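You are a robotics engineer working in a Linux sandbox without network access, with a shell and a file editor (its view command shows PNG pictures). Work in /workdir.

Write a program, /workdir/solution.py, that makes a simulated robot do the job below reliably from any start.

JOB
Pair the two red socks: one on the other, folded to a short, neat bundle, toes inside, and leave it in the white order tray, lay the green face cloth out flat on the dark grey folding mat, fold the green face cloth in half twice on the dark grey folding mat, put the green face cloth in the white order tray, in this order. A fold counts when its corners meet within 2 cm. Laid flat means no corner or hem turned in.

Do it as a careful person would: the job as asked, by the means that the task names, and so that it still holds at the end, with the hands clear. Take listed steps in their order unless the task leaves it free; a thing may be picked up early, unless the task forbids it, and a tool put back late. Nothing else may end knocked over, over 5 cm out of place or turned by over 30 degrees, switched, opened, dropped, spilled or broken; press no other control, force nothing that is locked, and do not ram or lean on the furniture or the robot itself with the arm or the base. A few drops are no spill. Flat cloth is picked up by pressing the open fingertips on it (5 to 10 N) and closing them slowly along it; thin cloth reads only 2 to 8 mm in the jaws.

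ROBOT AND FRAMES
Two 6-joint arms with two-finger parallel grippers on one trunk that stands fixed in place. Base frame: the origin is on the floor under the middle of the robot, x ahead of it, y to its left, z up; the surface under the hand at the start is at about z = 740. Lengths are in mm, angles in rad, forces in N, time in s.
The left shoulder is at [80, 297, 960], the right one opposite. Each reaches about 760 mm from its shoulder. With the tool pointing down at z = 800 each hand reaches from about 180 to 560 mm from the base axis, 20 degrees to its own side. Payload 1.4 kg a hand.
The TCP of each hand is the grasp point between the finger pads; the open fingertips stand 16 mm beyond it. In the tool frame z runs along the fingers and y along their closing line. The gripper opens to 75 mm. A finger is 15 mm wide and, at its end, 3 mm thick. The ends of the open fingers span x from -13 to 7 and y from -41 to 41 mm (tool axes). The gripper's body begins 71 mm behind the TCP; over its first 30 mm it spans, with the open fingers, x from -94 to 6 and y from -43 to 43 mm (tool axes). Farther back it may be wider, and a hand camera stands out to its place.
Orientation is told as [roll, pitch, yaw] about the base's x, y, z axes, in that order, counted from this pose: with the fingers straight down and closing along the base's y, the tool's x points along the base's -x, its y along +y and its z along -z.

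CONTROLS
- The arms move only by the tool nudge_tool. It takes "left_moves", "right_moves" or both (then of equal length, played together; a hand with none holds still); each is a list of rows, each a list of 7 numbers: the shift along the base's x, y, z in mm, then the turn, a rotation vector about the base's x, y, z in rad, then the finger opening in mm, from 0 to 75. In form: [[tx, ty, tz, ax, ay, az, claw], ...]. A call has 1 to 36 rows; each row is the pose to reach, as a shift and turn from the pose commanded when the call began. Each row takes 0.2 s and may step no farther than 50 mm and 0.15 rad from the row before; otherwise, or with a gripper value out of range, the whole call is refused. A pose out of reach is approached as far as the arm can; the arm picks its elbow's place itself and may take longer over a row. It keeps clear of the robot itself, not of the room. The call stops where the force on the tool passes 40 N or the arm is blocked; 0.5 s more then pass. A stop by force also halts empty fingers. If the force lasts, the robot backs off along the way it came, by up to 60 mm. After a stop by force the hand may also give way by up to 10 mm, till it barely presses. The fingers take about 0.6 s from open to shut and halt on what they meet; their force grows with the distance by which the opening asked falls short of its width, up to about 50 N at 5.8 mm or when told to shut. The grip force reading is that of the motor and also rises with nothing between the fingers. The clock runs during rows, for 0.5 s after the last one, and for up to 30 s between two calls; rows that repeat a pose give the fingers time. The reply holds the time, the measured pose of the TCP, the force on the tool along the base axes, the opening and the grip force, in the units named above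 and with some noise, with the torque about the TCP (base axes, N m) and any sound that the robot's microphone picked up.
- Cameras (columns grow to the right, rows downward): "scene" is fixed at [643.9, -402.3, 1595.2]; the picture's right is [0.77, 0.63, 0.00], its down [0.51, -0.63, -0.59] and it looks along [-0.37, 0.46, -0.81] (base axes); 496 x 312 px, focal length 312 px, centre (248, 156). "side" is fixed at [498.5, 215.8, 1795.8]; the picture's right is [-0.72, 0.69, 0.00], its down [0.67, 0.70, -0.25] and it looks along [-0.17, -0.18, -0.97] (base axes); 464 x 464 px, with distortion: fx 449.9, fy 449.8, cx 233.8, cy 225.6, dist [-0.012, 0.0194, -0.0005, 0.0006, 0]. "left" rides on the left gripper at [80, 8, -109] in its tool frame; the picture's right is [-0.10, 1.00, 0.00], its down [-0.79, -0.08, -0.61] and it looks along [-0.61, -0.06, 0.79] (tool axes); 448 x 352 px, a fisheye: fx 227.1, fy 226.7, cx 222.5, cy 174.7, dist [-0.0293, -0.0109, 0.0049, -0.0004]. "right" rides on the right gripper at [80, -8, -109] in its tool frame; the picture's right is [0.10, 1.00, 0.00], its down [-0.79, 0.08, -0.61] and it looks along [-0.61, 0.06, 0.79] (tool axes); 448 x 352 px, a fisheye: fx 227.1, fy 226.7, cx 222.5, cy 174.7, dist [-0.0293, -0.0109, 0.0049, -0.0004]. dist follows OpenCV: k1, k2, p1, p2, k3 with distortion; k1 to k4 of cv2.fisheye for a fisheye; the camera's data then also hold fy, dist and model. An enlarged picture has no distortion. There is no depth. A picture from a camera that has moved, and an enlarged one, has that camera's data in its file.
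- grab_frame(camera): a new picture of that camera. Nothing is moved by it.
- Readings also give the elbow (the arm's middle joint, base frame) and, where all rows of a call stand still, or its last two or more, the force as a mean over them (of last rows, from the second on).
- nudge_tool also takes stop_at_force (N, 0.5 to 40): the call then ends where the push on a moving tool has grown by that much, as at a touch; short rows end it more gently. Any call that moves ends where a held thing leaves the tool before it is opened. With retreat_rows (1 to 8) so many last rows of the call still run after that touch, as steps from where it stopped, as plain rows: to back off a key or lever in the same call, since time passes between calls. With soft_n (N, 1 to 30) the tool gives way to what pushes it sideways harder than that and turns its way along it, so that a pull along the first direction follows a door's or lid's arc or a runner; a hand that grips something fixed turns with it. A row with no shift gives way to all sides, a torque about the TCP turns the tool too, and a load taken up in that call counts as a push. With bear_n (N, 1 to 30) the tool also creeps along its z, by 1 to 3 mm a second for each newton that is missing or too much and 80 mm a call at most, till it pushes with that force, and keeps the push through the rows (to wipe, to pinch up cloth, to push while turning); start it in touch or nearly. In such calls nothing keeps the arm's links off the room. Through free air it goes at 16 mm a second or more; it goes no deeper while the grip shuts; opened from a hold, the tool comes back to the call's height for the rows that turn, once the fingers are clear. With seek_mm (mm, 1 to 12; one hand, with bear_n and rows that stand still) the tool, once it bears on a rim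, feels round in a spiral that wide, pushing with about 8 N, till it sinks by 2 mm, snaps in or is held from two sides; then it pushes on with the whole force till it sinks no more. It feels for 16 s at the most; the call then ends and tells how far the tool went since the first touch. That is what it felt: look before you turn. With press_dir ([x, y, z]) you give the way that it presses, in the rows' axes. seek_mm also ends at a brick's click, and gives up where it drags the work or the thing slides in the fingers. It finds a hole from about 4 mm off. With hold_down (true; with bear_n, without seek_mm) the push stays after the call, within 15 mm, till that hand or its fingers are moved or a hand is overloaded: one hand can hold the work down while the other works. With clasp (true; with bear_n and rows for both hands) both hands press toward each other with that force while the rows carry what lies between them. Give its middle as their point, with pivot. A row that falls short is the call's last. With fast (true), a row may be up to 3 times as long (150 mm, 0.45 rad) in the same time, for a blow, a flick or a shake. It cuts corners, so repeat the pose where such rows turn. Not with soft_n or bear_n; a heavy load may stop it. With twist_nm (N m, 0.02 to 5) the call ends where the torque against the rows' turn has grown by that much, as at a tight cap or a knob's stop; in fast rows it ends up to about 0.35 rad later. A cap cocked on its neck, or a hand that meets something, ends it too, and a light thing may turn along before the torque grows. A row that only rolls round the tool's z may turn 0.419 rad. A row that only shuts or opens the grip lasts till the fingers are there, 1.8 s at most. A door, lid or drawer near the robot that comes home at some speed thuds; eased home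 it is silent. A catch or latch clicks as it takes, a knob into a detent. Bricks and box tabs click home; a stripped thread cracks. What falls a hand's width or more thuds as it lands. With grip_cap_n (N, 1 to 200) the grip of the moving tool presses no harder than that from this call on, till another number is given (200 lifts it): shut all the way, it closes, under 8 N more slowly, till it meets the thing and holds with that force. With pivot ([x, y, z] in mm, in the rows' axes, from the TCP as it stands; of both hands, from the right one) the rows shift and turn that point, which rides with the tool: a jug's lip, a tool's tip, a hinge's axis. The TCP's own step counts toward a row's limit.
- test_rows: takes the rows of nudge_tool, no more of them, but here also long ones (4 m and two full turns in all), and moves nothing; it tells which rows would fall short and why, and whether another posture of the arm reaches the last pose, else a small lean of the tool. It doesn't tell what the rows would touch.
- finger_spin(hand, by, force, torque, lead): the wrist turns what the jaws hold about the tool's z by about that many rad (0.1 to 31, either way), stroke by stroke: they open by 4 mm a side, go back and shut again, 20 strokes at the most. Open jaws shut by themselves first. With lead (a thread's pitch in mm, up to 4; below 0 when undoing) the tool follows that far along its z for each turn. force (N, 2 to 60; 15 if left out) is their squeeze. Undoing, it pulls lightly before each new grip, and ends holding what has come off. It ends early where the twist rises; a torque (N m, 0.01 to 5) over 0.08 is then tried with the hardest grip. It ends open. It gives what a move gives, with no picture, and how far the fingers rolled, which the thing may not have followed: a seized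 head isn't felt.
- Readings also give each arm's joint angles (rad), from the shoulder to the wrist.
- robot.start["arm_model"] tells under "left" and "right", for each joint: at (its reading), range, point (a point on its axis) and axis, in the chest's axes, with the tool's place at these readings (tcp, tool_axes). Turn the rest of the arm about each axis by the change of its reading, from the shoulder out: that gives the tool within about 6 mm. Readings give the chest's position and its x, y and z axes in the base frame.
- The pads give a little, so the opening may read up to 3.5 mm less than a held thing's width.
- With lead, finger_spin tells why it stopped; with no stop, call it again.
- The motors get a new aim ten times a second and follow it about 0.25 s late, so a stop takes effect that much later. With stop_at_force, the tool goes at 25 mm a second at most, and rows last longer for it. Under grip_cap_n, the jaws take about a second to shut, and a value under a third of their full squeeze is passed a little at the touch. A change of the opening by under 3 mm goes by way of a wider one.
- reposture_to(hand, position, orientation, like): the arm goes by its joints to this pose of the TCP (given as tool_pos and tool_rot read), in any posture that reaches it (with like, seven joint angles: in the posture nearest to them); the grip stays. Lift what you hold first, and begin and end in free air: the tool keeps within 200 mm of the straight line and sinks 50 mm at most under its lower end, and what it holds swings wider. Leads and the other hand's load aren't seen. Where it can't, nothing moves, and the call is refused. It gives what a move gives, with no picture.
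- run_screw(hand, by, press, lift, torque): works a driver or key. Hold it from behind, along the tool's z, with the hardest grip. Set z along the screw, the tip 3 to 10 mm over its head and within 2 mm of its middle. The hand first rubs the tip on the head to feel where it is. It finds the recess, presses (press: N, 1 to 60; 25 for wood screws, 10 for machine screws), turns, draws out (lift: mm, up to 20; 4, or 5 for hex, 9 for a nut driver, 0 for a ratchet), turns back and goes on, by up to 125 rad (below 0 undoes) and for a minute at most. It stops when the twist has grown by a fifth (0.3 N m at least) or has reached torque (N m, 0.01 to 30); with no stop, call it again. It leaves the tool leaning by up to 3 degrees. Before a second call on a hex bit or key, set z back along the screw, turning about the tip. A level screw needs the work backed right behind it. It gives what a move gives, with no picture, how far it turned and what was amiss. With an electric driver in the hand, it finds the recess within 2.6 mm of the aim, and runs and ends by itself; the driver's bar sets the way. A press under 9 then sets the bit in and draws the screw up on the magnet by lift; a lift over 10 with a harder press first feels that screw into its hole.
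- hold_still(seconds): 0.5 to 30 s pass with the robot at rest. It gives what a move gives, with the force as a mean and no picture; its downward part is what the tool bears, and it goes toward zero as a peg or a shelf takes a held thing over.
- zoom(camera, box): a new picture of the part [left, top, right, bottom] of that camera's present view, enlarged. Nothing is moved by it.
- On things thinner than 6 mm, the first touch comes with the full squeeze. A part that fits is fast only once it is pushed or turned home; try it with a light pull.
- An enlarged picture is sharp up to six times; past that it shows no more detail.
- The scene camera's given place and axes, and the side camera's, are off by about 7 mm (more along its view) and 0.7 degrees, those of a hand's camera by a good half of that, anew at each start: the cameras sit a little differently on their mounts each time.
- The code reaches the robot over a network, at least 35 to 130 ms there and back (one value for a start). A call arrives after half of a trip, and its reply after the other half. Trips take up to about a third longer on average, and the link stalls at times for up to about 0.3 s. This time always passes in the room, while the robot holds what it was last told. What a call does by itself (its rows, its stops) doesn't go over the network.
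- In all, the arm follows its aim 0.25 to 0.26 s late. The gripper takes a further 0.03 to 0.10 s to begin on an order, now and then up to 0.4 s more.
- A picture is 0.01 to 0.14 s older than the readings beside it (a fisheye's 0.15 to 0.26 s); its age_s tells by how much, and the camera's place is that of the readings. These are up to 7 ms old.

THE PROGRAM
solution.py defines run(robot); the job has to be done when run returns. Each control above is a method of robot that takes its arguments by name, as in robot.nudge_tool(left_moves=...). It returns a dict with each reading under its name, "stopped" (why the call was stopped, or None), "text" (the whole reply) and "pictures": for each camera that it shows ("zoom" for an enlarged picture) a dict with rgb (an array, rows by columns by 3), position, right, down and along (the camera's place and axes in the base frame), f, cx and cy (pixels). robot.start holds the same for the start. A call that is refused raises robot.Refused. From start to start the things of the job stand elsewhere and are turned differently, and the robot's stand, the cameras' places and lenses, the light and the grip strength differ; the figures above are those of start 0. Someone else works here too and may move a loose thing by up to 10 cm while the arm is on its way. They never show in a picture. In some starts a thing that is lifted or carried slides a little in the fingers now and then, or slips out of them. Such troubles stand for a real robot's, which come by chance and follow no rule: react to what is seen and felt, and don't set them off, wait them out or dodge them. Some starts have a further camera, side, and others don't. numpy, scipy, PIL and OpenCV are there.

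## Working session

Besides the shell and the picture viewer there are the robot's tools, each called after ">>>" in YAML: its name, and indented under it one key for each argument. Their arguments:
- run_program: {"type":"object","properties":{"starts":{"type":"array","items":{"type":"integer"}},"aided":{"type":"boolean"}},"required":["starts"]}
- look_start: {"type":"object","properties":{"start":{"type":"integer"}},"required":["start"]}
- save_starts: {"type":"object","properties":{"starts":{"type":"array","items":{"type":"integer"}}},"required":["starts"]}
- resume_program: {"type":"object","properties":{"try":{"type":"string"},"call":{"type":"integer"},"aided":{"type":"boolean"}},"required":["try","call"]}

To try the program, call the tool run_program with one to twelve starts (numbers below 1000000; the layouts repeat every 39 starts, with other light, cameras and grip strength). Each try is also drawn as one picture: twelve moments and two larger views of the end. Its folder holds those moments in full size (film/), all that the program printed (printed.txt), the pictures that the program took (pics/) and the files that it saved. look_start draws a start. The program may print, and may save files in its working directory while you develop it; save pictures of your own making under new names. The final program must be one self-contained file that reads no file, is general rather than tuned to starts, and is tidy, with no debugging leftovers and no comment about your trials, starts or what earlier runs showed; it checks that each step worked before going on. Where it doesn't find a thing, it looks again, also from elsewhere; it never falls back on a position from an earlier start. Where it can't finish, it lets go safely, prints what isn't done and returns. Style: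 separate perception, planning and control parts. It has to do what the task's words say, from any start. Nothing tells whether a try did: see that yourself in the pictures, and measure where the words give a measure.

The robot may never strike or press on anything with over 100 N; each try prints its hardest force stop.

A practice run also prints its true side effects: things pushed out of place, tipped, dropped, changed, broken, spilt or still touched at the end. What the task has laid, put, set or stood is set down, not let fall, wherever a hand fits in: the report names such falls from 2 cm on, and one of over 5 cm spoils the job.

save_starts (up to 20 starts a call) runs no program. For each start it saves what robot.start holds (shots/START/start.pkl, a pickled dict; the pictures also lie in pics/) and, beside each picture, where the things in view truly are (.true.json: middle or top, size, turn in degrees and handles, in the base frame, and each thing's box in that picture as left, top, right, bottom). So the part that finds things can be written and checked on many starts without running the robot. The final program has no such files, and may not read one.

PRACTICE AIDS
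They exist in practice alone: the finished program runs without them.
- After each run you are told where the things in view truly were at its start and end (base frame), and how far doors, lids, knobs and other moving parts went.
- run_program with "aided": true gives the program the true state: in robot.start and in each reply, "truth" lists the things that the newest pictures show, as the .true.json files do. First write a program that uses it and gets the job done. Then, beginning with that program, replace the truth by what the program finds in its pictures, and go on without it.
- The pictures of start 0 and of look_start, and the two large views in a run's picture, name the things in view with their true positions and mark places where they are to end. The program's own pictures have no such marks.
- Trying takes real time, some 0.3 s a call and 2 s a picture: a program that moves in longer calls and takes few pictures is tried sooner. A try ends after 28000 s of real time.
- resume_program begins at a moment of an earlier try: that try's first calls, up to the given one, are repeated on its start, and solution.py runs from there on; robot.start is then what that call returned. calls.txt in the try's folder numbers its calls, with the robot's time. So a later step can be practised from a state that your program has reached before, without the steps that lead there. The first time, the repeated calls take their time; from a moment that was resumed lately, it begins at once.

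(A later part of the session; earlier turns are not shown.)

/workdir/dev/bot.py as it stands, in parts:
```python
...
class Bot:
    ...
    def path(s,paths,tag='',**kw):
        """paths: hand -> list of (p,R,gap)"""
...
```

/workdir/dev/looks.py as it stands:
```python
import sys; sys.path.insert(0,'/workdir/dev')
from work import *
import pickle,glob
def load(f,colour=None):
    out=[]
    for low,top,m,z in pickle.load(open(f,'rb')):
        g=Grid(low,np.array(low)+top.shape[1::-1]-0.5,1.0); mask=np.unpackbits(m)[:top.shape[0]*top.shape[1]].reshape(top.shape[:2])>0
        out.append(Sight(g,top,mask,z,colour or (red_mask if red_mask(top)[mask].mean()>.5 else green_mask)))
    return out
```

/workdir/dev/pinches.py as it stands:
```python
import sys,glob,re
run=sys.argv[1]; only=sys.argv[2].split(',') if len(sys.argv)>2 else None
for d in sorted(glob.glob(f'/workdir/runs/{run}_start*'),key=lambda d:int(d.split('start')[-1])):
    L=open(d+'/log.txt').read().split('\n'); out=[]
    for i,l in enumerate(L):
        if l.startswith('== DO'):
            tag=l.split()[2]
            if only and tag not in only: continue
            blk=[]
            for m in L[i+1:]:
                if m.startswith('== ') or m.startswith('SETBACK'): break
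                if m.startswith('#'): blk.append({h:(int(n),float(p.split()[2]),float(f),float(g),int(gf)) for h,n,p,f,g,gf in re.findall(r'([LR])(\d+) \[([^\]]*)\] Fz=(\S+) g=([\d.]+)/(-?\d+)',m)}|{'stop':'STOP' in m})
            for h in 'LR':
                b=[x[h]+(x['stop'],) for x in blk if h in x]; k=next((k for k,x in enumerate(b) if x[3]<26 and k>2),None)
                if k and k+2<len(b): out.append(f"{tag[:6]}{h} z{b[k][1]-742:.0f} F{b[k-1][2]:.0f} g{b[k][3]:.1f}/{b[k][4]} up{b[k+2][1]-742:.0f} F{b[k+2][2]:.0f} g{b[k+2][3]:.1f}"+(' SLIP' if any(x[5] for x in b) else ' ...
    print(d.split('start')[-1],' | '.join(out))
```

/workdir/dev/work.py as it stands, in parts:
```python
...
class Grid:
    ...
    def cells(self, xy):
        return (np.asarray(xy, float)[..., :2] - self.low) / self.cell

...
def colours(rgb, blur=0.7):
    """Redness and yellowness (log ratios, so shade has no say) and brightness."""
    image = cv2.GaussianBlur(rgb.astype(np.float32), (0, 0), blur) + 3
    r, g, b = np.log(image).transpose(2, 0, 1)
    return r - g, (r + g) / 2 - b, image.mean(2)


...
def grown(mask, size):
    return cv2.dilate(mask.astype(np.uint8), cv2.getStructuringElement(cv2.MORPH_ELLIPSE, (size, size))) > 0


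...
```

View /workdir/dev/m1.png

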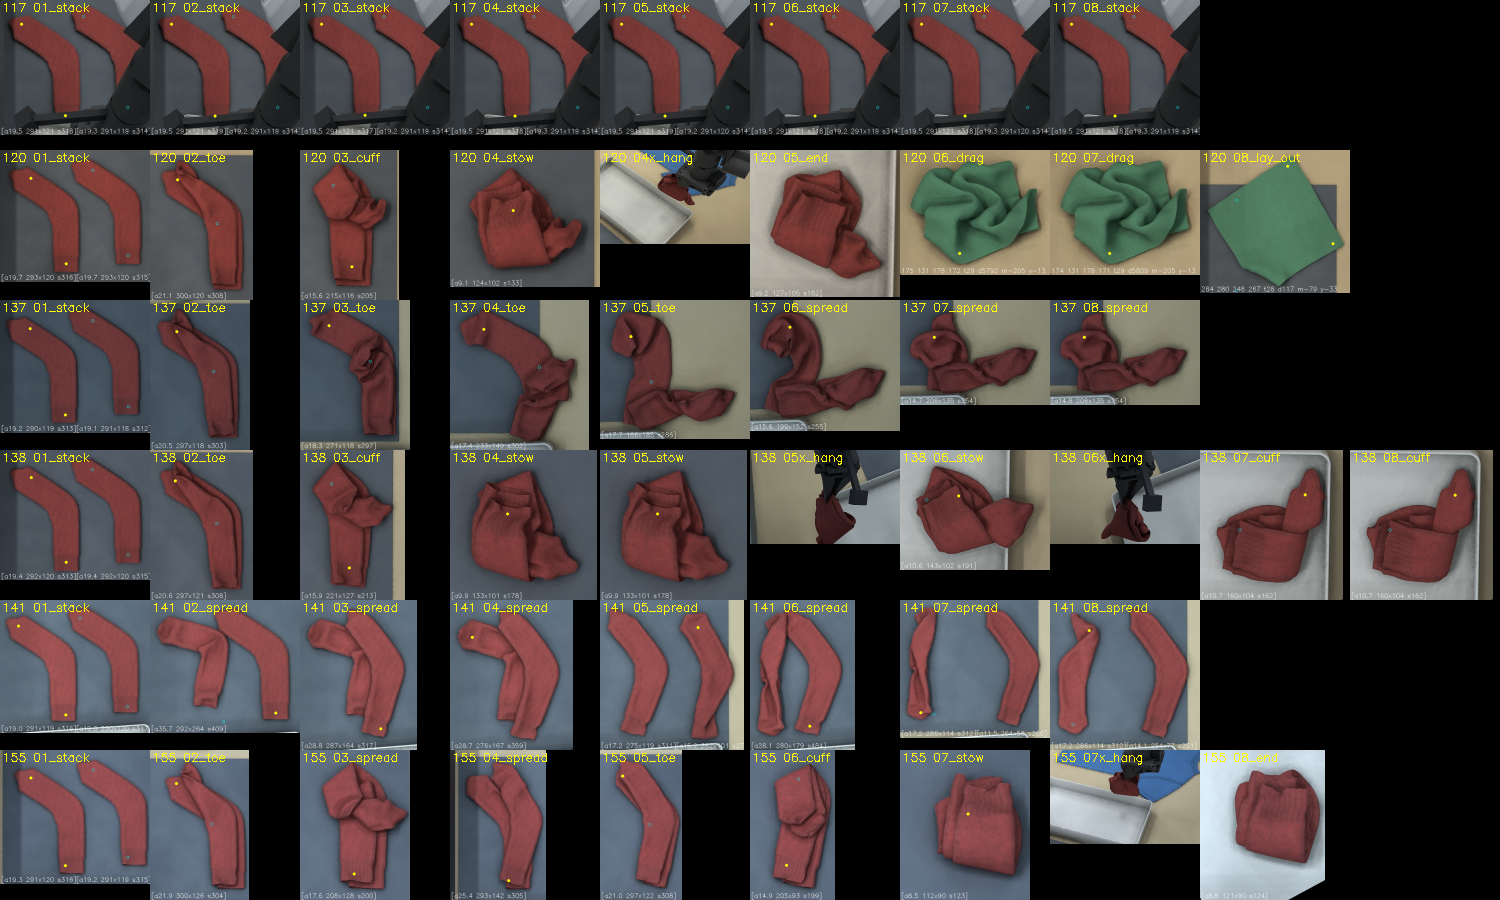

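```bash
cd /workdir; cat > dev/cloth.py <<'E'
"""cloth.py RUN starts cell [max]: the cloth's looks, a row a start"""
import sys,glob,cv2,numpy as np,os
run=sys.argv[1]; cell=int(sys.argv[3]); mx=int(sys.argv[4]) if len(sys.argv)>4 else 12; skip=int(sys.argv[5]) if len(sys.argv)>5 else 0; R=[]
ds=[f'/workdir/runs/{run}_start{s}' for s in sys.argv[2].split(',')] if sys.argv[2]!='all' else sorted(glob.glob(f'/workdir/runs/{run}_start*'))
for d in ds:
    T=[]; s=d.split('start')[-1]
    for f in sorted(glob.glob(d+'/s[0-9]*.png')):
        im=cv2.imread(f)
        if (im[...,1].astype(int)-im[...,2]>18).mean()<0.04 or (im[...,2].astype(int)-im[...,1]>30).mean()>0.12: continue
        k=cell/max(im.shape[:2]); im=cv2.resize(im,None,fx=k,fy=k,interpolation=cv2.INTER_AREA); c=np.zeros((cell,cell,3),np.uint8); c[:im.shape[0],:im.shape[1]]=im[:cell,:cell]
        cv2.putText(c,f'{s} '+os.path.basename(f)[1:-4],(2,11),0,.4,(0,255,255),1); T.append(c)
    T=T[skip:skip+mx]
    if T: R.append(np.hstack(T+[T[0]*0]*(mx-len(T))))
cv2.imwrite('/workdir/dev/m1.png',np.vstack(R))
E
python3 dev/cloth.py 022 118,120,121,124,155,129,128,119 190 10 1; for s in 118 120 121 124 155 129 128 119; do echo "--- $s"; grep -E "^== LOOK|^== DO|SETBACK" runs/022_start$s/log.txt | awk '/LOOK/{if($0~/\[a/){p=0;next} p=1; printf "%s: %s %s %s %s %s %s %s ",$3,$6,$7,$8,$9,$10,$11,$12} /DO/{if(p)printf "%s | ",$3} /SETBACK/{if(p)printf "!%s ", substr($0,9,75)}'; echo; done
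```

```text
--- 118
6: 197 238 177 193 t56 d5744 m-237 drag | !the fabric is not in the fingers 7: 191 201 248 163 t58 d5585 m-225 drag | 8: 273 276 274 271 t4 d5 m-95 lay_out | 9: 277 277 274 276 t5 d0 m15 f1 | 10: 137 282 138 290 t9 d1177 m12 f2 | 11: 138 142 144 153 t12 d1538 m6 stow | 12: 132 142 148 123 t10 d330 m-208 
--- 120
6: 175 131 178 172 t29 d5792 m-205 drag | !the fabric is not where it was 7: 174 131 178 171 t29 d5809 m-205 drag | 8: 284 280 248 267 t28 d117 m-79 lay_out | !the fabric is not where it was 9: 284 280 249 267 t29 d120 m-79 lay_out | 10: 280 278 276 277 t4 d0 m2 f1 | 11: 139 283 140 287 t11 d1675 m16 f2 | 12: 138 143 144 148 t7 d1718 m14 stow | 13: 138 143 133 135 t6 d428 m-185 
--- 121
6: 149 307 205 171 t61 d6710 m-290 drag | 7: 260 254 236 195 t9 d6485 m-84 lay_out | 8: 280 273 278 277 t5 d379 m-3 f1 | 9: 144 302 138 272 t8 d1141 m-16 lay_out | 10: 143 263 146 278 t22 d2082 m14 lay_out | 11: 277 261 282 283 t10 d196 m12 lay_out | 12: 278 260 278 284 t8 d170 m11 lay_out | 13: 275 258 279 283 t12 d165 m12 lay_out | 14: 280 252 279 288 t14 d149 m9 lay_out | 15: 277 265 277 282 t7 d195 m8 lay_out | 16: 276 258 281 284 t11 d174 m11 lay_out | 17: 276 268 279 280 t6 d165 m6 f1 | 
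--- 124
6: 149 210 206 125 t19 d6015 m-209 drag | 7: 279 274 253 248 t8 d3074 m-65 lay_out | 8: 280 280 278 279 t5 d0 m-1 f1 | 9: 136 283 143 293 t14 d2013 m10 f2 | 10: 138 345 97 291 t25 d4452 m-361 drag | !the fabric is not where it was 11: 127 333 123 307 t30 d3413 m-356 drag | 12: 163 183 162 74 t14 d1678 m23 drag | 13: 102 159 201 176 t23 d1995 m44 drag | 14: 231 202 171 75 t29 d664 m39 lay_out | !the fabric is not in the fingers 15: 211 199 174 98 t30 d735 m50 lay_out | !left hand out of reach, approached as far as the arm can 16: 147 244 126 164 t22 d2444 m-2 drag | 17: 148 241 124 176 t22 d3133 m5 lay_out | 
--- 155
9: 237 164 191 156 t29 d6265 m-211 drag | 10: 262 283 247 234 t17 d3053 m-92 lay_out | 11: 279 281 281 279 t6 d176 m5 f1 | !the fabric is not in the fingers 12: 274 279 280 280 t8 d262 m-6 lay_out | 13: 275 282 276 278 t6 d288 m16 f1 | 14: 139 293 136 292 t14 d1618 m1 f2 | 15: 144 179 141 139 t10 d1942 m-37 drag | 16: 148 170 149 143 t15 d1791 m41 drag | 17: 167 134 168 158 t23 d2830 m59 lay_out | 
--- 129
6: 166 257 191 166 t23 d6010 m-232 drag | !the fabric is not in the fingers 7: 160 249 206 173 t22 d5929 m-228 drag | 8: 272 272 269 274 t3 d75 m-74 lay_out | 9: 274 281 278 277 t3 d126 m12 f1 | !stopped in row 13 (right hand): the held thing left the tool; the commanded 10: 140 290 139 295 t15 d1569 m10 f2 | !stopped in row 3 (left hand): the held thing left the tool; the commanded p 11: 140 286 138 290 t15 d1475 m12 f2 | !the fabric is not in the fingers 12: 134 292 142 282 t17 d1593 m1 f2 | 13: 147 145 138 167 t9 d1963 m16 lay_out | !left hand out of reach, approached as far as the arm can 14: 193 193 234 184 t21 d4381 m15 lay_out | 15: 255 249 239 220 t26 d3692 m-9 lay_out | 16: 278 280 276 277 t4 d120 m-11 lay_out | 17: 276 280 276 282 t5 d256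 m6 f1 | !stopped in row 4 (left hand): the held thing left the tool; the commanded p 
--- 128
6: 228 183 159 163 t23 d6242 m-215 drag | 7: 127 277 277 302 t13 d3686 m-98 lay_out | 8: 279 278 276 274 t5 d0 m25 f1 | 9: 142 282 137 280 t12 d607 m14 f2 | 10: 143 141 140 151 t6 d1929 m15 stow | 11: 119 163 147 161 t30 d1458 m-238 drag | !the fabric is not in the fingers 12: 120 165 147 159 t31 d1542 m-229 drag | !the fabric is not in the fingers 13: 121 164 147 160 t31 d1522 m-217 drag | !the fabric is not in the fingers 14: 121 162 147 161 t29 d1531 m-208 drag | !the fabric is not in the fingers 15: 120 161 147 162 t28 d1448 m-199 drag | !the fabric is not in the fingers 16: 121 162 147 160 t29 d1418 m-195 drag | !the fabric is not in the fingers 17: 121 159 146 162 t27 d1423 m-194 drag | !the fabric is not in the fingers 
--- 119
6: 157 171 190 210 t24 d6477 m-234 drag | !the fabric is not where it was 7: 157 171 190 209 t23 d6513 m-235 drag | 8: 211 281 209 274 t38 d4026 m-62 lay_out | 9: 278 277 280 276 t9 d358 m8 f1 | 10: 136 302 149 280 t10 d2233 m-9 f2 | 11: 145 196 154 221 t49 d2986 m-35 lay_out | 12: 271 280 274 272 t9 d104 m9 f1 | 13: 133 294 145 282 t10 d2202 m-1 f2 | 14: 141 171 163 149 t14 d1985 m-32 lay_out | !right hand out of reach, approached as far as the arm can 15: 115 235 106 214 t16 d3382 m40 lay_out | 16: 249 243 135 302 t14 d2879 m6 lay_out | 17: 232 230 172 301 t12 d3184 m10 lay_out | 
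```

View /workdir/dev/m1.png

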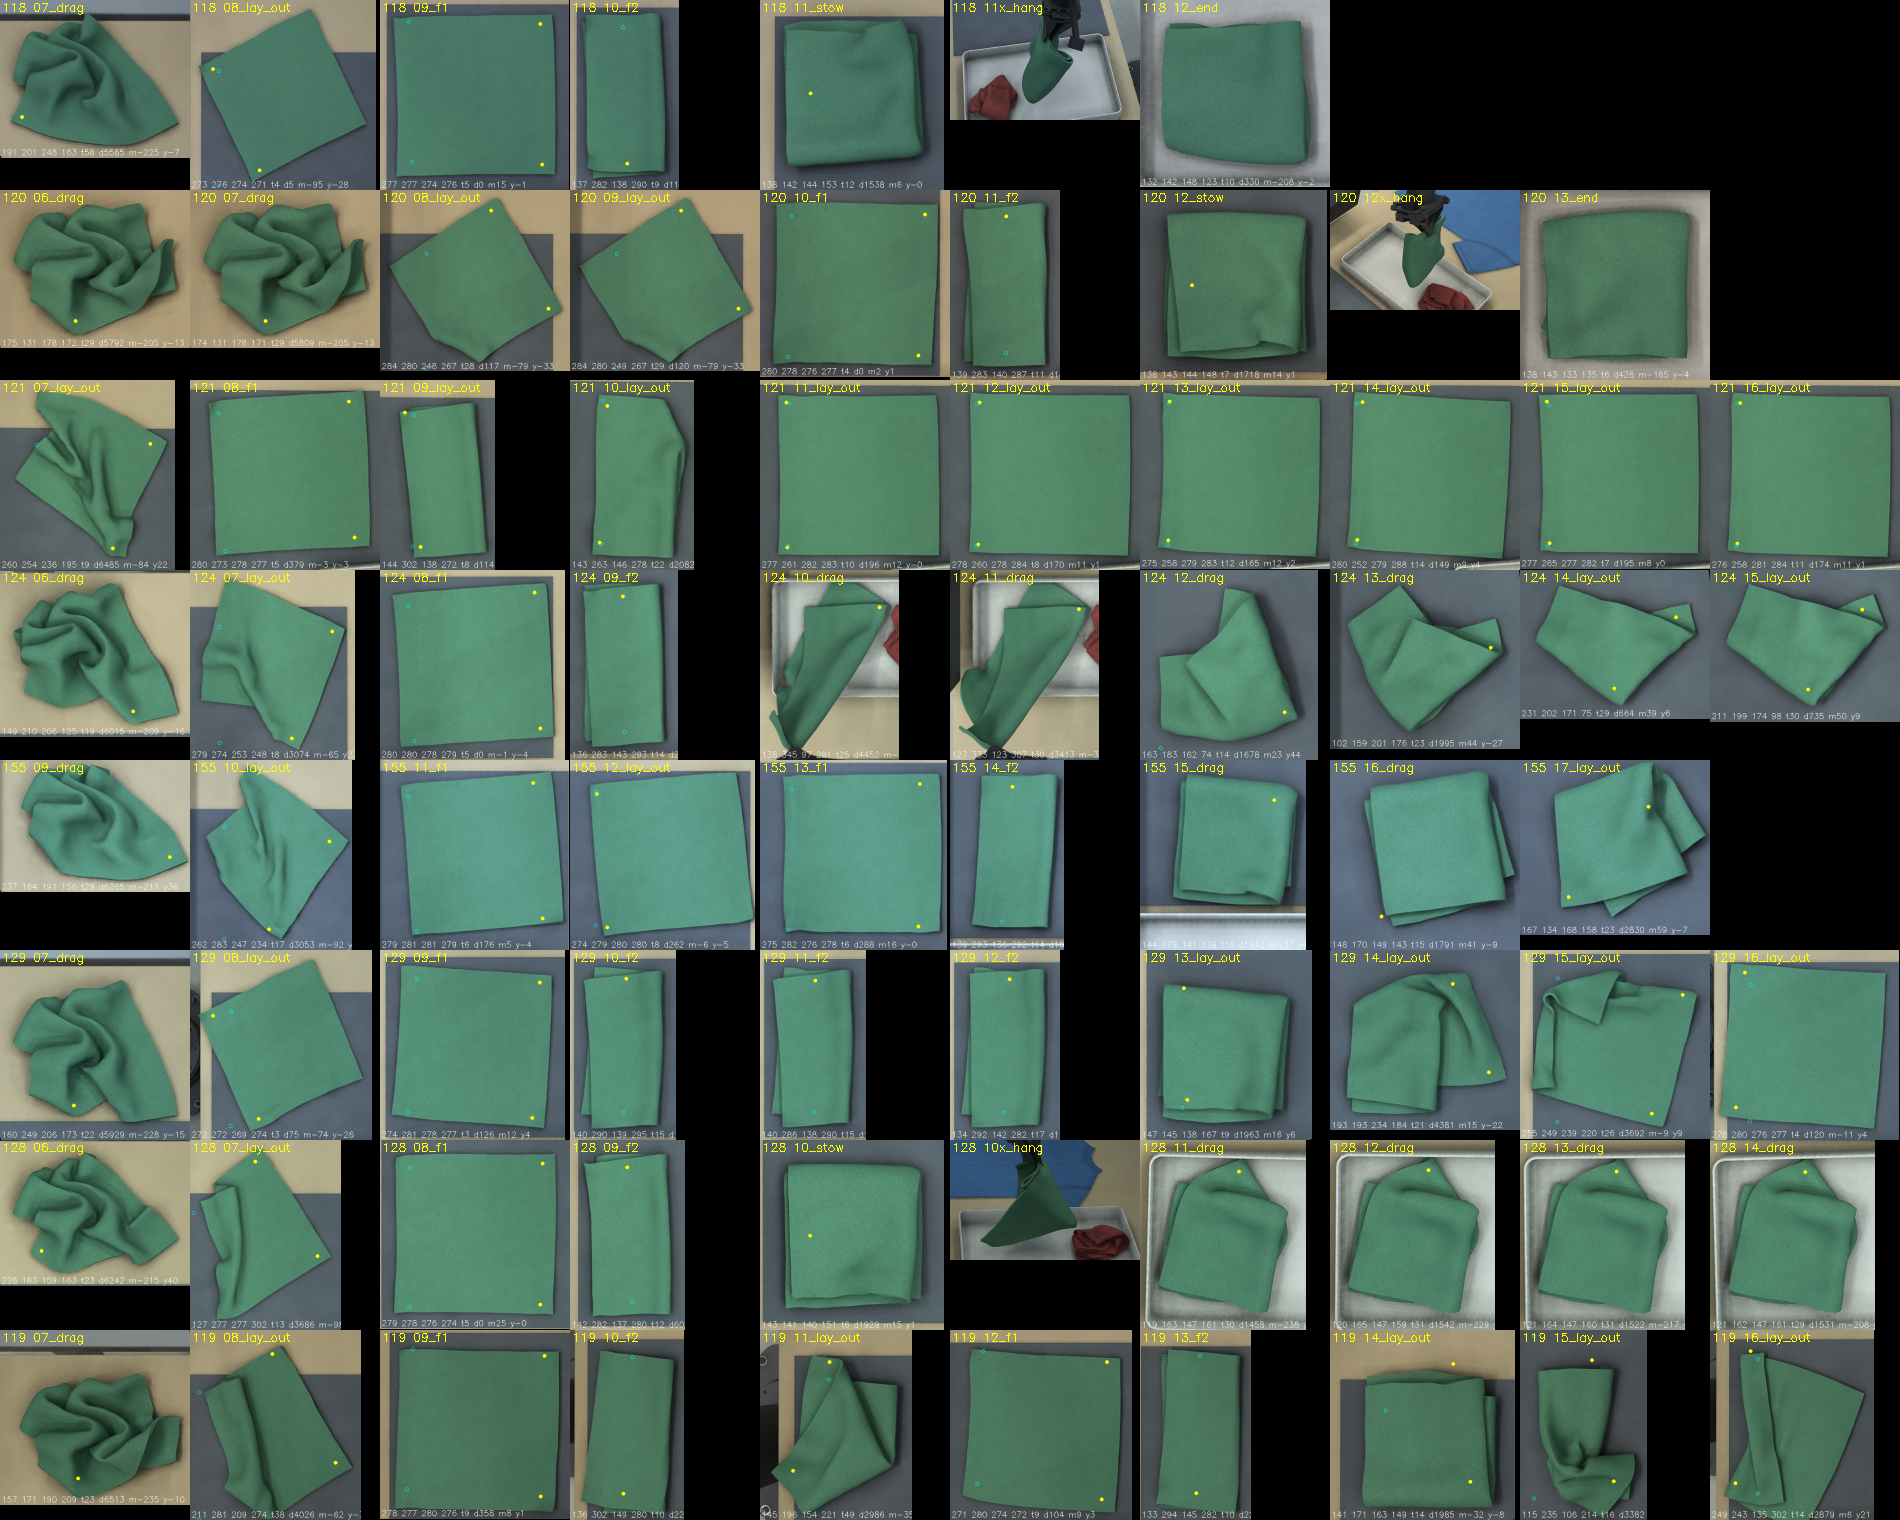

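```bash
cd /workdir; python3 - <<'E'
import sys; sys.path.insert(0,'/workdir/dev')
from looks import *
T=[]
for s,k in ((121,12),(121,9),(155,15),(119,14),(119,10),(129,13),(129,10),(120,12),(118,11),(128,10)):
    S=load(f'/workdir/runs/022_start{s}/look{k:02d}.pkl',green_mask)[0]
    f=380/max(S.top.shape[:2]); im=cv2.resize(np.ascontiguousarray(S.top[...,::-1]),None,fx=f,fy=f); im=np.clip(im*1.5,0,255).astype(np.uint8)
    cv2.polylines(im,[(S.grid.cells(S.outline)*f).astype(np.int32)],True,(0,0,255),1)
    c=np.zeros((380,380,3),np.uint8); c[:im.shape[0],:im.shape[1]]=im[:380,:380]; cv2.putText(c,f'{s} {k}',(2,12),0,.5,(0,255,255),1); T.append(c)
    r,y,b=colours(S.top); ins=cv2.erode(S.mask.astype(np.uint8),np.ones((15,15)))>0; out=~grown(S.mask,25)
    print(s,k,'in',np.percentile(r[ins],[2,50,98]).round(2),np.median(y[ins]).round(2),np.median(b[ins]).round(),'out',np.percentile(r[out],[2,50,98]).round(2),np.median(y[out]).round(2),np.median(b[out]).round())
cv2.imwrite('dev/m1.png',np.vstack([np.hstack(T[:5]),np.hstack(T[5:])]))
E
```

```text
121 12 in [-0.47 -0.46 -0.45] 0.03 127.0 out [-0.1  -0.08  0.08] -0.06 109.0
121 9 in [-0.47 -0.46 -0.45] 0.02 129.0 out [-0.1  -0.08  0.08] -0.07 107.0
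155 15 in [-0.51 -0.5  -0.49] -0.09 112.0 out [-0.13 -0.11  0.06] -0.17 98.0
119 14 in [-0.47 -0.45 -0.43] 0.02 98.0 out [-0.08  0.08  0.1 ] 0.27 142.0
119 10 in [-0.46 -0.44 -0.43] 0.03 102.0 out [-0.08 -0.01  0.1 ] 0.08 138.0
129 13 in [-0.6  -0.53 -0.51] -0.13 109.0 out [-0.16 -0.15  0.02] -0.22 94.0
129 10 in [-0.55 -0.53 -0.51] -0.13 111.0 out [-0.16 -0.09  0.02] -0.1 130.0
120 12 in [-0.44 -0.43 -0.41] 0.04 98.0 out [-0.06 -0.04  0.14] -0.04 84.0
118 11 in [-0.5  -0.48 -0.47] -0.08 98.0 out [-0.11 -0.09  0.07] -0.16 92.0
128 10 in [-0.52 -0.51 -0.5 ] -0.03 116.0 out [-0.14 -0.13  0.04] -0.12 100.0
```

View /workdir/dev/m1.png

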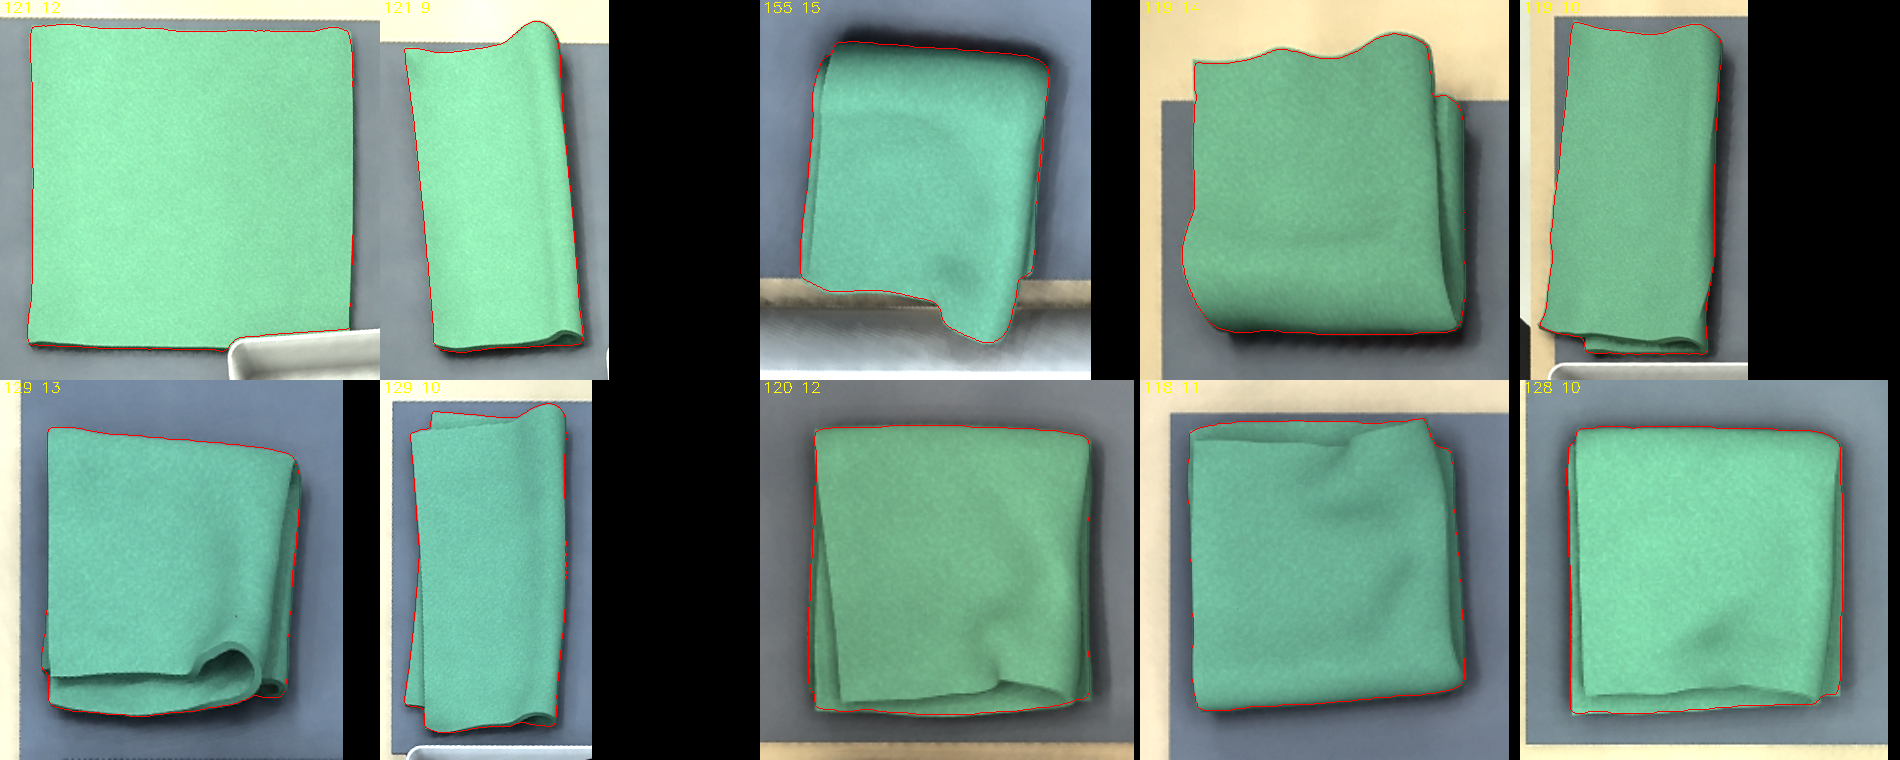

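```bash
cd /workdir; python3 - <<'E'
import pickle,numpy as np,json,glob
np.set_printoptions(precision=0,suppress=True,linewidth=200)
o=[]
for n in range(0,39,2):
    p=pickle.load(open(f'shots/{n}/start.pkl','rb'))['pictures']; o.append(f"{n} {np.array(p['scene']['position'])} {np.array(p['side']['position'])}")
for d in sorted(glob.glob('runs/022*')):
    o.append(d[-3:]+' '+' '.join(str(np.array(json.load(open(f'{d}/pics/000_{c}.json'))['position'])) for c in('scene','side')))
for i in range(0,len(o),3): print(' | '.join(o[i:i+3]))
E
for s in 124 119; do grep -m1 -A17 "DO f2" runs/022_start$s/log.txt | cut -c1-150; done; grep -h -A16 -E "DO f[12]" runs/022_start*/log.txt | grep -E "DO f|close_in" | awk '/DO/{t=$3;n=0} /close_in/{n++; if(n==2) print t,$0}' | cut -c1-140
```

```text
0 [ 644. -402. 1595.] [ 498.  216. 1796.] | 2 [ 694.  562. 1533.] [ 651. -281. 1739.] | 4 [ 600. -651. 1422.] [ 585.   64. 1786.]
6 [ 663.  531. 1628.] [ 718.   43. 2117.] | 8 [ 531.  751. 1371.] [ 470.   46. 1814.] | 10 [ 711. -548. 1574.] [ 682.  322. 2084.]
12 [ 857. 1008. 1679.] [ 575.  361. 1773.] | 14 [ 726. -598. 1361.] [ 363.  207. 2170.] | 16 [ 563.  739. 1367.] [ 675.  187. 1746.]
18 [ 820. -346. 1642.] [ 527.  248. 1784.] | 20 [ 613.  559. 1480.] [ 472. -252. 2139.] | 22 [ 619.  583. 1649.] [ 391.  274. 2147.]
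24 [ 595.  595. 1508.] [ 758.  115. 2082.] | 26 [ 671.  713. 1464.] [ 748.  -66. 2102.] | 28 [ 766. -408. 1634.] [ 561.  151. 1799.]
30 [ 738. -544. 1534.] [ 402. -251. 2144.] | 32 [ 712.  520. 1550.] [ 257.  151. 1793.] | 34 [ 697. -620. 1375.] [ 491.  -84. 2144.]
36 [ 789. -544. 1600.] [ 726.   56. 1762.] | 38 [ 627. -459. 1564.] [ 542.  293. 1773.] | 117 [ 662. -348. 1624.] [ 112.  784. 1475.]
118 [ 551.  795. 1811.] [ 608.  157. 1772.] | 119 [ 798.  619. 1404.] [ 673. -166. 1760.] | 120 [ 688. -322. 1629.] [ 448.  215. 1783.]
121 [ 727.  749. 1377.] [ 544.   68. 1790.] | 124 [  36.  792. 1363.] [ 498.   11. 1789.] | 128 [ 380. -885. 1676.] [ 513.  113. 1822.]
129 [ 554.  765. 1521.] [ 524.  237. 1806.] | 137 [ 656.  335. 1639.] [ 658.  -68. 2114.] | 138 [ 635.  597. 1428.] [ 561. -204. 2123.]
141 [ 703. -707. 1374.] [ 448.  143. 1789.] | 155 [ 629. -780. 1765.] [ 535.  498. 2089.]
== DO f2 0.2 l[325.3 -35.6]y0l4>[328.8 208.1]y0
#147 [206|1784] nudge  L17 [325.5 -56.2 824.9] Fz=0.6 g=34.5/0
drift [ 0.7 -0.7] 0.003
#149 [207|1788] nudge  L3 [325.7 -56.8 775. ] Fz=1.4 g=34.5/0
#150 [208|1790] nudge  L2 [325.  -54.9 748.4] Fz=2.2 g=34.5/0
close_in l [-0.4 -3.5 29.4] > [-1.1 -1.5  2.9]
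#151 [209|1794] nudge  L2 [324.8 -54.  742.1] Fz=7.2 g=34.4/0
#152 [211|1803] nudge {'grip_cap_n': 200} L7 [323.5 -42.3 744. ] Fz=10.7 g=7.2/21
#153 [212|1808] nudge {'grip_cap_n': 45} L2 [323.8 -35.7 746. ] Fz=4.4 g=4.3/52
#154 [213|1814] nudge  L3 [318.3 -27.8 759.3] Fz=-2.9 g=4.1/52
#155 [217|1833] nudge  L15 [329.8 211.6 772.6] Fz=2.8 g=3.9/52
#156 [218|1838] nudge  L1 [329.3 209.7 763. ] Fz=3.9 g=3.9/52
close_in l [ 2.2  2.8 10.6] > [1.7 0.9 1. ]
#157 [219|1846] nudge  L5 [317.3 228.4 804.9] Fz=-2.9 g=29.5/0
#158 [222|1861] nudge  L10 [259.2 497.7 938.6] Fz=-2.7 g=39.6/0
== LOOK 10 call 161 138 345 97 291 t25 d4452 m-361 y25 at [264.1 415.9] tray [346. 366.]
== DO drag -1.9 l[363.8 320.2]y-40l8>[409.4 -10.9]y-40
#163 [228|1893] nudge  L10 [364.3 322.1 820.6] Fz=1.6 g=39.6/0
== DO f2 0.1 r[318.1  99.1]y5l8>[ 335.3 -147.1]y5
#154 [226|1689] nudge  R18 [316.8 120.1 822.2] Fz=0.5 g=33.8/0
drift [2.2 4.4] 0.011
#156 [228|1691] nudge  R3 [314.3 117.5 770. ] Fz=-0.1 g=33.8/0
#157 [229|1693] nudge  R2 [322.3 128.3 755.4] Fz=1.4 g=33.8/0
close_in r [-4.6 -3.  24.5] > [3.4 7.8 9.8]
#158 [230|1697] nudge  R2 [321.5 126.7 746.8] Fz=8.0 g=33.7/0
#159 [232|1703] nudge {'grip_cap_n': 200} R7 [322.3 114.3 747.5] Fz=9.2 g=5.3/10
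#160 [233|1706] nudge {'grip_cap_n': 45} R2 [323.5 113.5 749.3] Fz=2.3 g=2.1/45
#161 [234|1710] nudge  R3 [323.4 110.  776.1] Fz=-0.8 g=2.2/44
#162 [238|1725] nudge  R15 [ 341.8 -155.2  775.2] Fz=2.2 g=1.5/41
#163 [238|1729] nudge  R1 [ 336.9 -154.9  760.8] Fz=2.3 g=1.5/42
close_in r [ 3.1 -2.4 13.2] > [-1.9 -2.1 -1.2]
#164 [240|1739] nudge  R5 [ 332.1 -174.2  801.1] Fz=-2.1 g=29.5/0
#165 [244|1742] nudge  R11 [ 260.4 -496.5  941.3] Fz=-1.2 g=39.6/0
== LOOK 11 call 168 145 196 154 221 t49 d2986 m-35 y22 at [315.7 -75.4] tray [446. 264.]
== DO lay_out -0.3 l[252.1  -9.6]y-70l16>[305.8 101.5]y-85 r[ 306. -170.]y100l24>[ 305.6 -144.5]y85
#170 [251|1756] nudge  R18 [ 290.8 -174.3  818.4] Fz=1.4 g=33.7/0
f1 close_in l [ 1.1 -2.8 16.1] > [-2.4  1.5 -2.2] r [ 0.8  1.  10.7] > [-1.8 -0.   0.6]
f2 close_in r [ 2.4 -1.6 12.1] > [-0.1 -0.9  0.8]
f1 close_in l [-0.4 -3.3 12.1] > [ 1.7 -3.6  2.3] r [-1.1  3.7 11.3] > [-0.4  1.6  0.7]
f2 close_in r [ 3.1 -2.4 13.2] > [-1.9 -2.1 -1.2]
f1 close_in l [-0.6 -0.8 11.9] > [-0.4 -0.7  0.1] r [-0.6 -0.6 12.1] > [-2.1 -1.3 -1. ]
f2 close_in r [ 1.3 -1.8 11.9] > [ 1.3 -1.2  1.5]
f1 close_in l [ 0.3 -3.3 10.3] > [ 2.  -2.5  1.1] r [ 0.8  6.3 13.6] > [1.6 3.9 3. ]
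f2 close_in l [ 2.9  2.2 10.5] > [-1.2  1.4 -0.1]
f1 close_in l [ 0.2 -4.1 11.6] > [ 0.9 -2.5  1. ] r [ 0.8  6.8 14.9] > [0.5 4.  0.4]
f1 close_in l [ 0.1 -4.  11.1] > [-1.2 -1.2 -0.6] r [ 3.2  6.2 15.6] > [4.1 5.8 4.3]
f1 close_in l [ 0.3 -2.1 10. ] > [-0.7 -0.4 -0.3] r [-0.6  3.5 13.4] > [0.8 2.7 2.5]
f2 close_in l [ 2.2  2.8 10.6] > [1.7 0.9 1. ]
f1 close_in l [-0.7 -0.9  9.7] > [-2.3  0.2 -0.5] r [-0.9  2.3 15.3] > [-1.2  0.2  0. ]
f2 close_in l [ 2.5  2.1 10.6] > [-0.8  1.   0.5]
f2 close_in l [-1.2 11.6 13.4] > [5.3 0.6 9.4]
f2 close_in l [ 2.6  0.2 12.7] > [0.1 0.1 0.1]
f1 close_in l [-16.9   1.6   9. ] > [ 4.4 -1.8 12.7] r [-7.6  5.  25.9] > [-11.   -0.9  -2.2]
f1 close_in l [-0.9 -3.2  9.3] > [ 0.9 -2.   1.2] r [-0.2  5.4 15.3] > [ 0.1  2.3 -0.1]
f2 close_in l [ 1.1  2.5 11.1] > [0.  1.5 0.1]
```

```bash
cd /workdir; python3 dev/pinches.py 022 drag,lay_out,f1,f2,stow | grep -E "^(118|120|129|128|155|119)" | sed 's/lay_ou/L/g; s/ F-*[0-9]*//g; s/ up-*[0-9]*//g; s/ z-*[0-9]*//g' | cut -c1-900; grep -h -B2 "out of reach" runs/022_start1{24,29,19}/log.txt | grep -v SETBACK | cut -c1-250; python3 - <<'E'
import pickle
for s in (124,129,119):
    for n,name,kw,r in pickle.load(open(f'/workdir/runs/022_start{s}/rec.pkl','rb')):
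        for k in r:
            if 'reach' in k: print(s,n,k,'|',str(r[k])[:420])
E
```

```text
118 stowL g8.3/10 g6.1 | dragR g0.1/34 g0.1 | dragR g5.6/6 g3.2 | LL g5.8/11 g2.7 | LR g4.1/10 g2.8 | f1L g3.1/9 g1.9 | f1R g2.4/21 g1.4 | f2R g4.1/52 g4.0 | stowL g8.7/19 g7.0
119 stowL g7.6/10 g5.6 | dragR g6.9/17 g5.2 | LL g4.3/16 g3.0 | LR g4.1/17 g2.5 | f1L g2.5/59 g2.5 | f1R g2.3/59 g2.3 | f2R g5.3/10 g2.2 | LL g3.2/12 g2.4 | LR g4.7/10 g1.8 | f1L g2.6/26 g2.0 | f1R g2.0/59 g2.0 | f2R g3.8/59 g3.8 | LL g4.7/20 g3.2 | LR g4.2/59 g4.1 | LL g4.2/59 g3.8 | LR g6.7/22 g4.3 | LL g3.5/59 g3.5 | LR g4.7/15 g3.2 | LL g3.4/15 g2.0 | LR g4.9/10 g2.5
120 stowL g8.4/12 g6.7 | dragL g2.3/55 g2.3 | LL g4.6/19 g3.6 | LR g3.4/17 g2.4 | f1L g5.1/14 g2.2 | f1R g4.8/13 g2.2 | f2L g5.1/9 g4.1 | stowL g8.5/29 g6.0
128 stowL g7.6/29 g7.3 | dragL g4.5/17 g3.5 | LL g2.5/57 g2.5 | LR g3.0/57 g2.5 | f1L g3.1/14 g2.1 | f1R g2.3/40 g2.3 | f2L g3.7/57 g3.7 | stowL g7.3/33 g6.1 | dragL g0.0/0 g0.0 | dragL g1.7/0 g0.0 | dragL g0.2/35 g0.2 | dragL g0.0/34 g0.0 | dragL g0.1/44 g0.1 | dragL g1.8/0 g0.0 | dragL g1.7/0 g0.2
129 stowL g8.8/18 g7.1 | dragL g0.0/42 g0.0 | dragL g5.4/5 g3.5 | LL g4.0/11 g2.6 | LR g4.1/8 g2.3 | f1L g3.9/15 g1.9 SLIP | f1R g3.3/8 g2.7 SLIP | f2L g0.1/42 g0.1 SLIP | f2L g5.4/12 g0.3 | f2L g6.2/29 g5.2 | LL g7.1/30 g4.3 | LR g4.1/55 g3.7 | LL g4.4/19 g3.4 | LR g3.7/16 g2.7 | LL g3.7/55 g3.8 | LR g4.9/10 g2.5 | LL g3.0/55 g3.0 | LR g3.8/8 g2.7 | f1L g0.0/4 g0.0 SLIP | f1R g3.2/14 g2.2 SLIP
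155 stowL g7.4/35 g7.1 | dragL g3.0/51 g3.0 | LL g6.2/9 g2.1 | LR g2.4/51 g2.4 | f1L g2.4/50 g2.3 | f1R g1.0/51 g0.6 | LL g3.5/18 g3.2 | LR g3.6/10 g2.4 | f1L g3.0/14 g2.4 | f1R g4.3/14 g2.4 | f2L g5.6/12 g4.3 | dragL g8.0/18 g6.8 | dragL g6.4/8 g3.8 | LL g4.1/10 g3.1 | LR g8.4/22 g6.8
#241 [344|2266] nudge {'grip_cap_n': 45} L2 [366.2 127.5 751.4] Fz=10.5 g=4.1/52 R2 [441.3  37.4 747.1] Fz=3.8 g=2.8/52
#242 [346|2273] nudge  L4 [359.4 129.5 770.4] Fz=-3.5 g=4.1/52 R4 [437.5  34.8 771. ] Fz=-0.5 g=2.7/52
#243 [347|2286] nudge  L8 [433.3 144.7 928.3] Fz=-2.6 g=3.8/52 R8 [490.   12.3 928.7] Fz=-3.6 g=2.4/52 !left hand out of reach, : row 5 (row 5: the arm would meet the other arm; short by 15.0 mm and 0.035 rad)
#244 [348|2289] nudge  L10 [422.5 149.  931.6] Fz=1.6 g=3.8/53 R10 [480.5  13.2 931.4] Fz=0.5 g=2.4/52 !right hand out of reach,: row 2 (row 2: the arm would meet the other arm; short by 13.0 mm and 0.0 rad)
#245 [351|2301] nudge  L10 [343.9 136.7 772.5] Fz=5.5 g=3.8/52 R10 [398.9   3.2 775.5] Fz=-0.1 g=2.4/52
#246 [353|2313] nudge  L3 [341.  142.6 769. ] Fz=3.0 g=44.7/0 R3 [404.6   8.8 778.5] Fz=-1.1 g=45.2/0
#247 [354|2316] nudge  L14 [340.9 142.5 769.4] Fz=-1.0 g=44.6/0 !left hand out of reach, : row 1 (row 1: the arm would meet the other arm; short by 38.0 mm and 0.0 rad)
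--
#290 [417|2472] nudge  L5 [269.2 240.7 805.4] Fz=-3.0 g=29.5/0 R5 [261.7 -79.7 807.6] Fz=-2.6 g=30.1/0
#291 [422|2476] nudge  L16 [262.4 495.8 942.9] Fz=-1.6 g=39.6/0 R16 [ 256.4 -488.   955.9] Fz=-2.5 g=40.0/0
STORY 422s stack toe cuff stow OK drag lay_out f1 f2 drag !not where  drag drag drag lay_out !not in the lay_out !left hand out of reach,  drag lay_out FAIL(gave up)
--
#222 [315|1813] nudge  L2 [ 592.6  194.  1052.6] Fz=6.2 g=4.0/55 R2 [ 598.9   62.7 1043. ] Fz=2.7 g=3.1/54
#223 [317|1827] nudge  L8 [ 717.6  196.  1042.6] Fz=-1.4 g=3.9/55 R8 [ 718.8   70.2 1034.7] Fz=-0.1 g=3.0/55
#224 [320|1854] nudge  L17 [471.1 202.2 809.5] Fz=-1.7 g=3.9/55 R17 [455.5  73.  813.1] Fz=0.3 g=3.0/55 !left hand out of reach, : row 11 (row 11: the arm would meet the other arm; short by 18.0 mm and 0.017 rad) !right hand out of reach,: row 11 (ro
#225 [321|1862] nudge  L5 [460.7 201.3 801.5] Fz=-4.0 g=3.9/55 R5 [442.9  72.  805.1] Fz=0.9 g=3.0/55 !left hand out of reach, : row 2 (row 2: the arm would meet the other arm; short by 10.0 mm and 0.0 rad)
#226 [323|1871] nudge  L5 [435.4 199.  770.7] Fz=1.2 g=3.9/56 R5 [416.7  71.  773.5] Fz=5.2 g=3.0/55
#227 [324|1878] nudge  L3 [433.7 205.  772.4] Fz=-1.0 g=44.9/0 R3 [414.4  55.7 766.6] Fz=2.1 g=44.8/1
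#228 [325|1881] nudge  R18 [420.5  66.4 831.4] Fz=-1.6 g=44.8/0 !right hand out of reach,: row 2 (row 2: the arm would meet the other arm; short by 18.0 mm and 0.0 rad)
--
#313 [465|2273] nudge  R3 [572.8  29.6 747.5] Fz=-1.7 g=45.1/0
#314 [470|2282] nudge  R19 [ 259.1 -498.5  935.8] Fz=-1.9 g=40.1/0
STORY 470s stack toe cuff stow OK drag !not in the drag lay_out f1 !stopped in row 13 (right f2 !stopped in row 3 (left h f2 !not in the f2 lay_out !left hand out of reach,  lay_out lay_out lay_out f1 !stopped in row 4 (left h FAIL(gave up)
--
#235 [352|2044] nudge {'grip_cap_n': 45} L2 [408.7 -76.5 751.4] Fz=4.4 g=3.3/59 R2 [ 393.1 -178.   743.3] Fz=3.1 g=4.2/59
#236 [354|2048] nudge  L4 [402.3 -72.4 771.9] Fz=-1.5 g=3.2/59 R4 [ 384.1 -180.   761.7] Fz=-2.8 g=4.1/59
#237 [356|2056] nudge  L9 [515.9   7.5 987.1] Fz=-3.0 g=3.4/59 R9 [ 512.5 -117.3  995.3] Fz=-3.1 g=3.8/59 !right hand out of reach,: row 7 (row 7: the arm would meet the other arm; short by 13.0 mm and 0.035 rad)
#238 [357|2062] nudge  L12 [474.7  18.  985.2] Fz=2.8 g=3.3/59 R12 [ 472.  -107.9  989.2] Fz=3.7 g=3.8/59 !right hand out of reach,: row 3 (row 3: the arm would meet the other arm; short by 17.0 mm and 0.0 rad)
#239 [360|2073] nudge  L12 [366.7  26.4 765.7] Fz=1.4 g=3.3/59 R12 [ 366.4 -100.6  763.2] Fz=6.2 g=3.8/59
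#240 [363|2087] nudge  L3 [371.4  32.8 768.5] Fz=-0.7 g=45.2/0 R3 [ 372.  -111.2  763.2] Fz=6.2 g=45.4/0
#241 [364|2092] nudge  R18 [ 382.5 -110.4  830.2] Fz=-1.9 g=45.2/0 !right hand out of reach,: row 2 (row 2: the arm would meet the other arm; short by 18.0 mm and 0.0 rad)
--
#311 [475|2431] nudge  L5 [291.7  99.9 811.5] Fz=-1.3 g=29.9/0 R5 [ 295.1 -144.2  812.2] Fz=-1.9 g=30.1/0
#312 [479|2435] nudge  L17 [247.9 485.3 949.3] Fz=-2.6 g=39.9/0 R17 [ 254.7 -500.1  936.3] Fz=-1.9 g=40.3/0
STORY 479s stack toe cuff stow OK drag !not where  drag lay_out f1 f2 lay_out f1 f2 lay_out !right hand out of reach, lay_out lay_out lay_out FAIL(gave up)
124 243 left hand out of reach, approached as far as the arm can | row 5 (row 5: the arm would meet the other arm; short by 15.0 mm and 0.035 rad)
124 244 right hand out of reach, approached as far as the arm can | row 2 (row 2: the arm would meet the other arm; short by 13.0 mm and 0.0 rad)
124 247 left hand out of reach, approached as far as the arm can | row 1 (row 1: the arm would meet the other arm; short by 38.0 mm and 0.0 rad)
129 224 left hand out of reach, approached as far as the arm can | row 11 (row 11: the arm would meet the other arm; short by 18.0 mm and 0.017 rad)
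129 224 right hand out of reach, approached as far as the arm can | row 11 (row 11: the arm would meet the other arm; short by 11.0 mm and 0.035 rad)
129 225 left hand out of reach, approached as far as the arm can | row 2 (row 2: the arm would meet the other arm; short by 10.0 mm and 0.0 rad)
129 228 right hand out of reach, approached as far as the arm can | row 2 (row 2: the arm would meet the other arm; short by 18.0 mm and 0.0 rad)
119 237 right hand out of reach, approached as far as the arm can | row 7 (row 7: the arm would meet the other arm; short by 13.0 mm and 0.035 rad)
119 238 right hand out of reach, approached as far as the arm can | row 3 (row 3: the arm would meet the other arm; short by 17.0 mm and 0.0 rad)
119 241 right hand out of reach, approached as far as the arm can | row 2 (row 2: the arm would meet the other arm; short by 18.0 mm and 0.0 rad)
```

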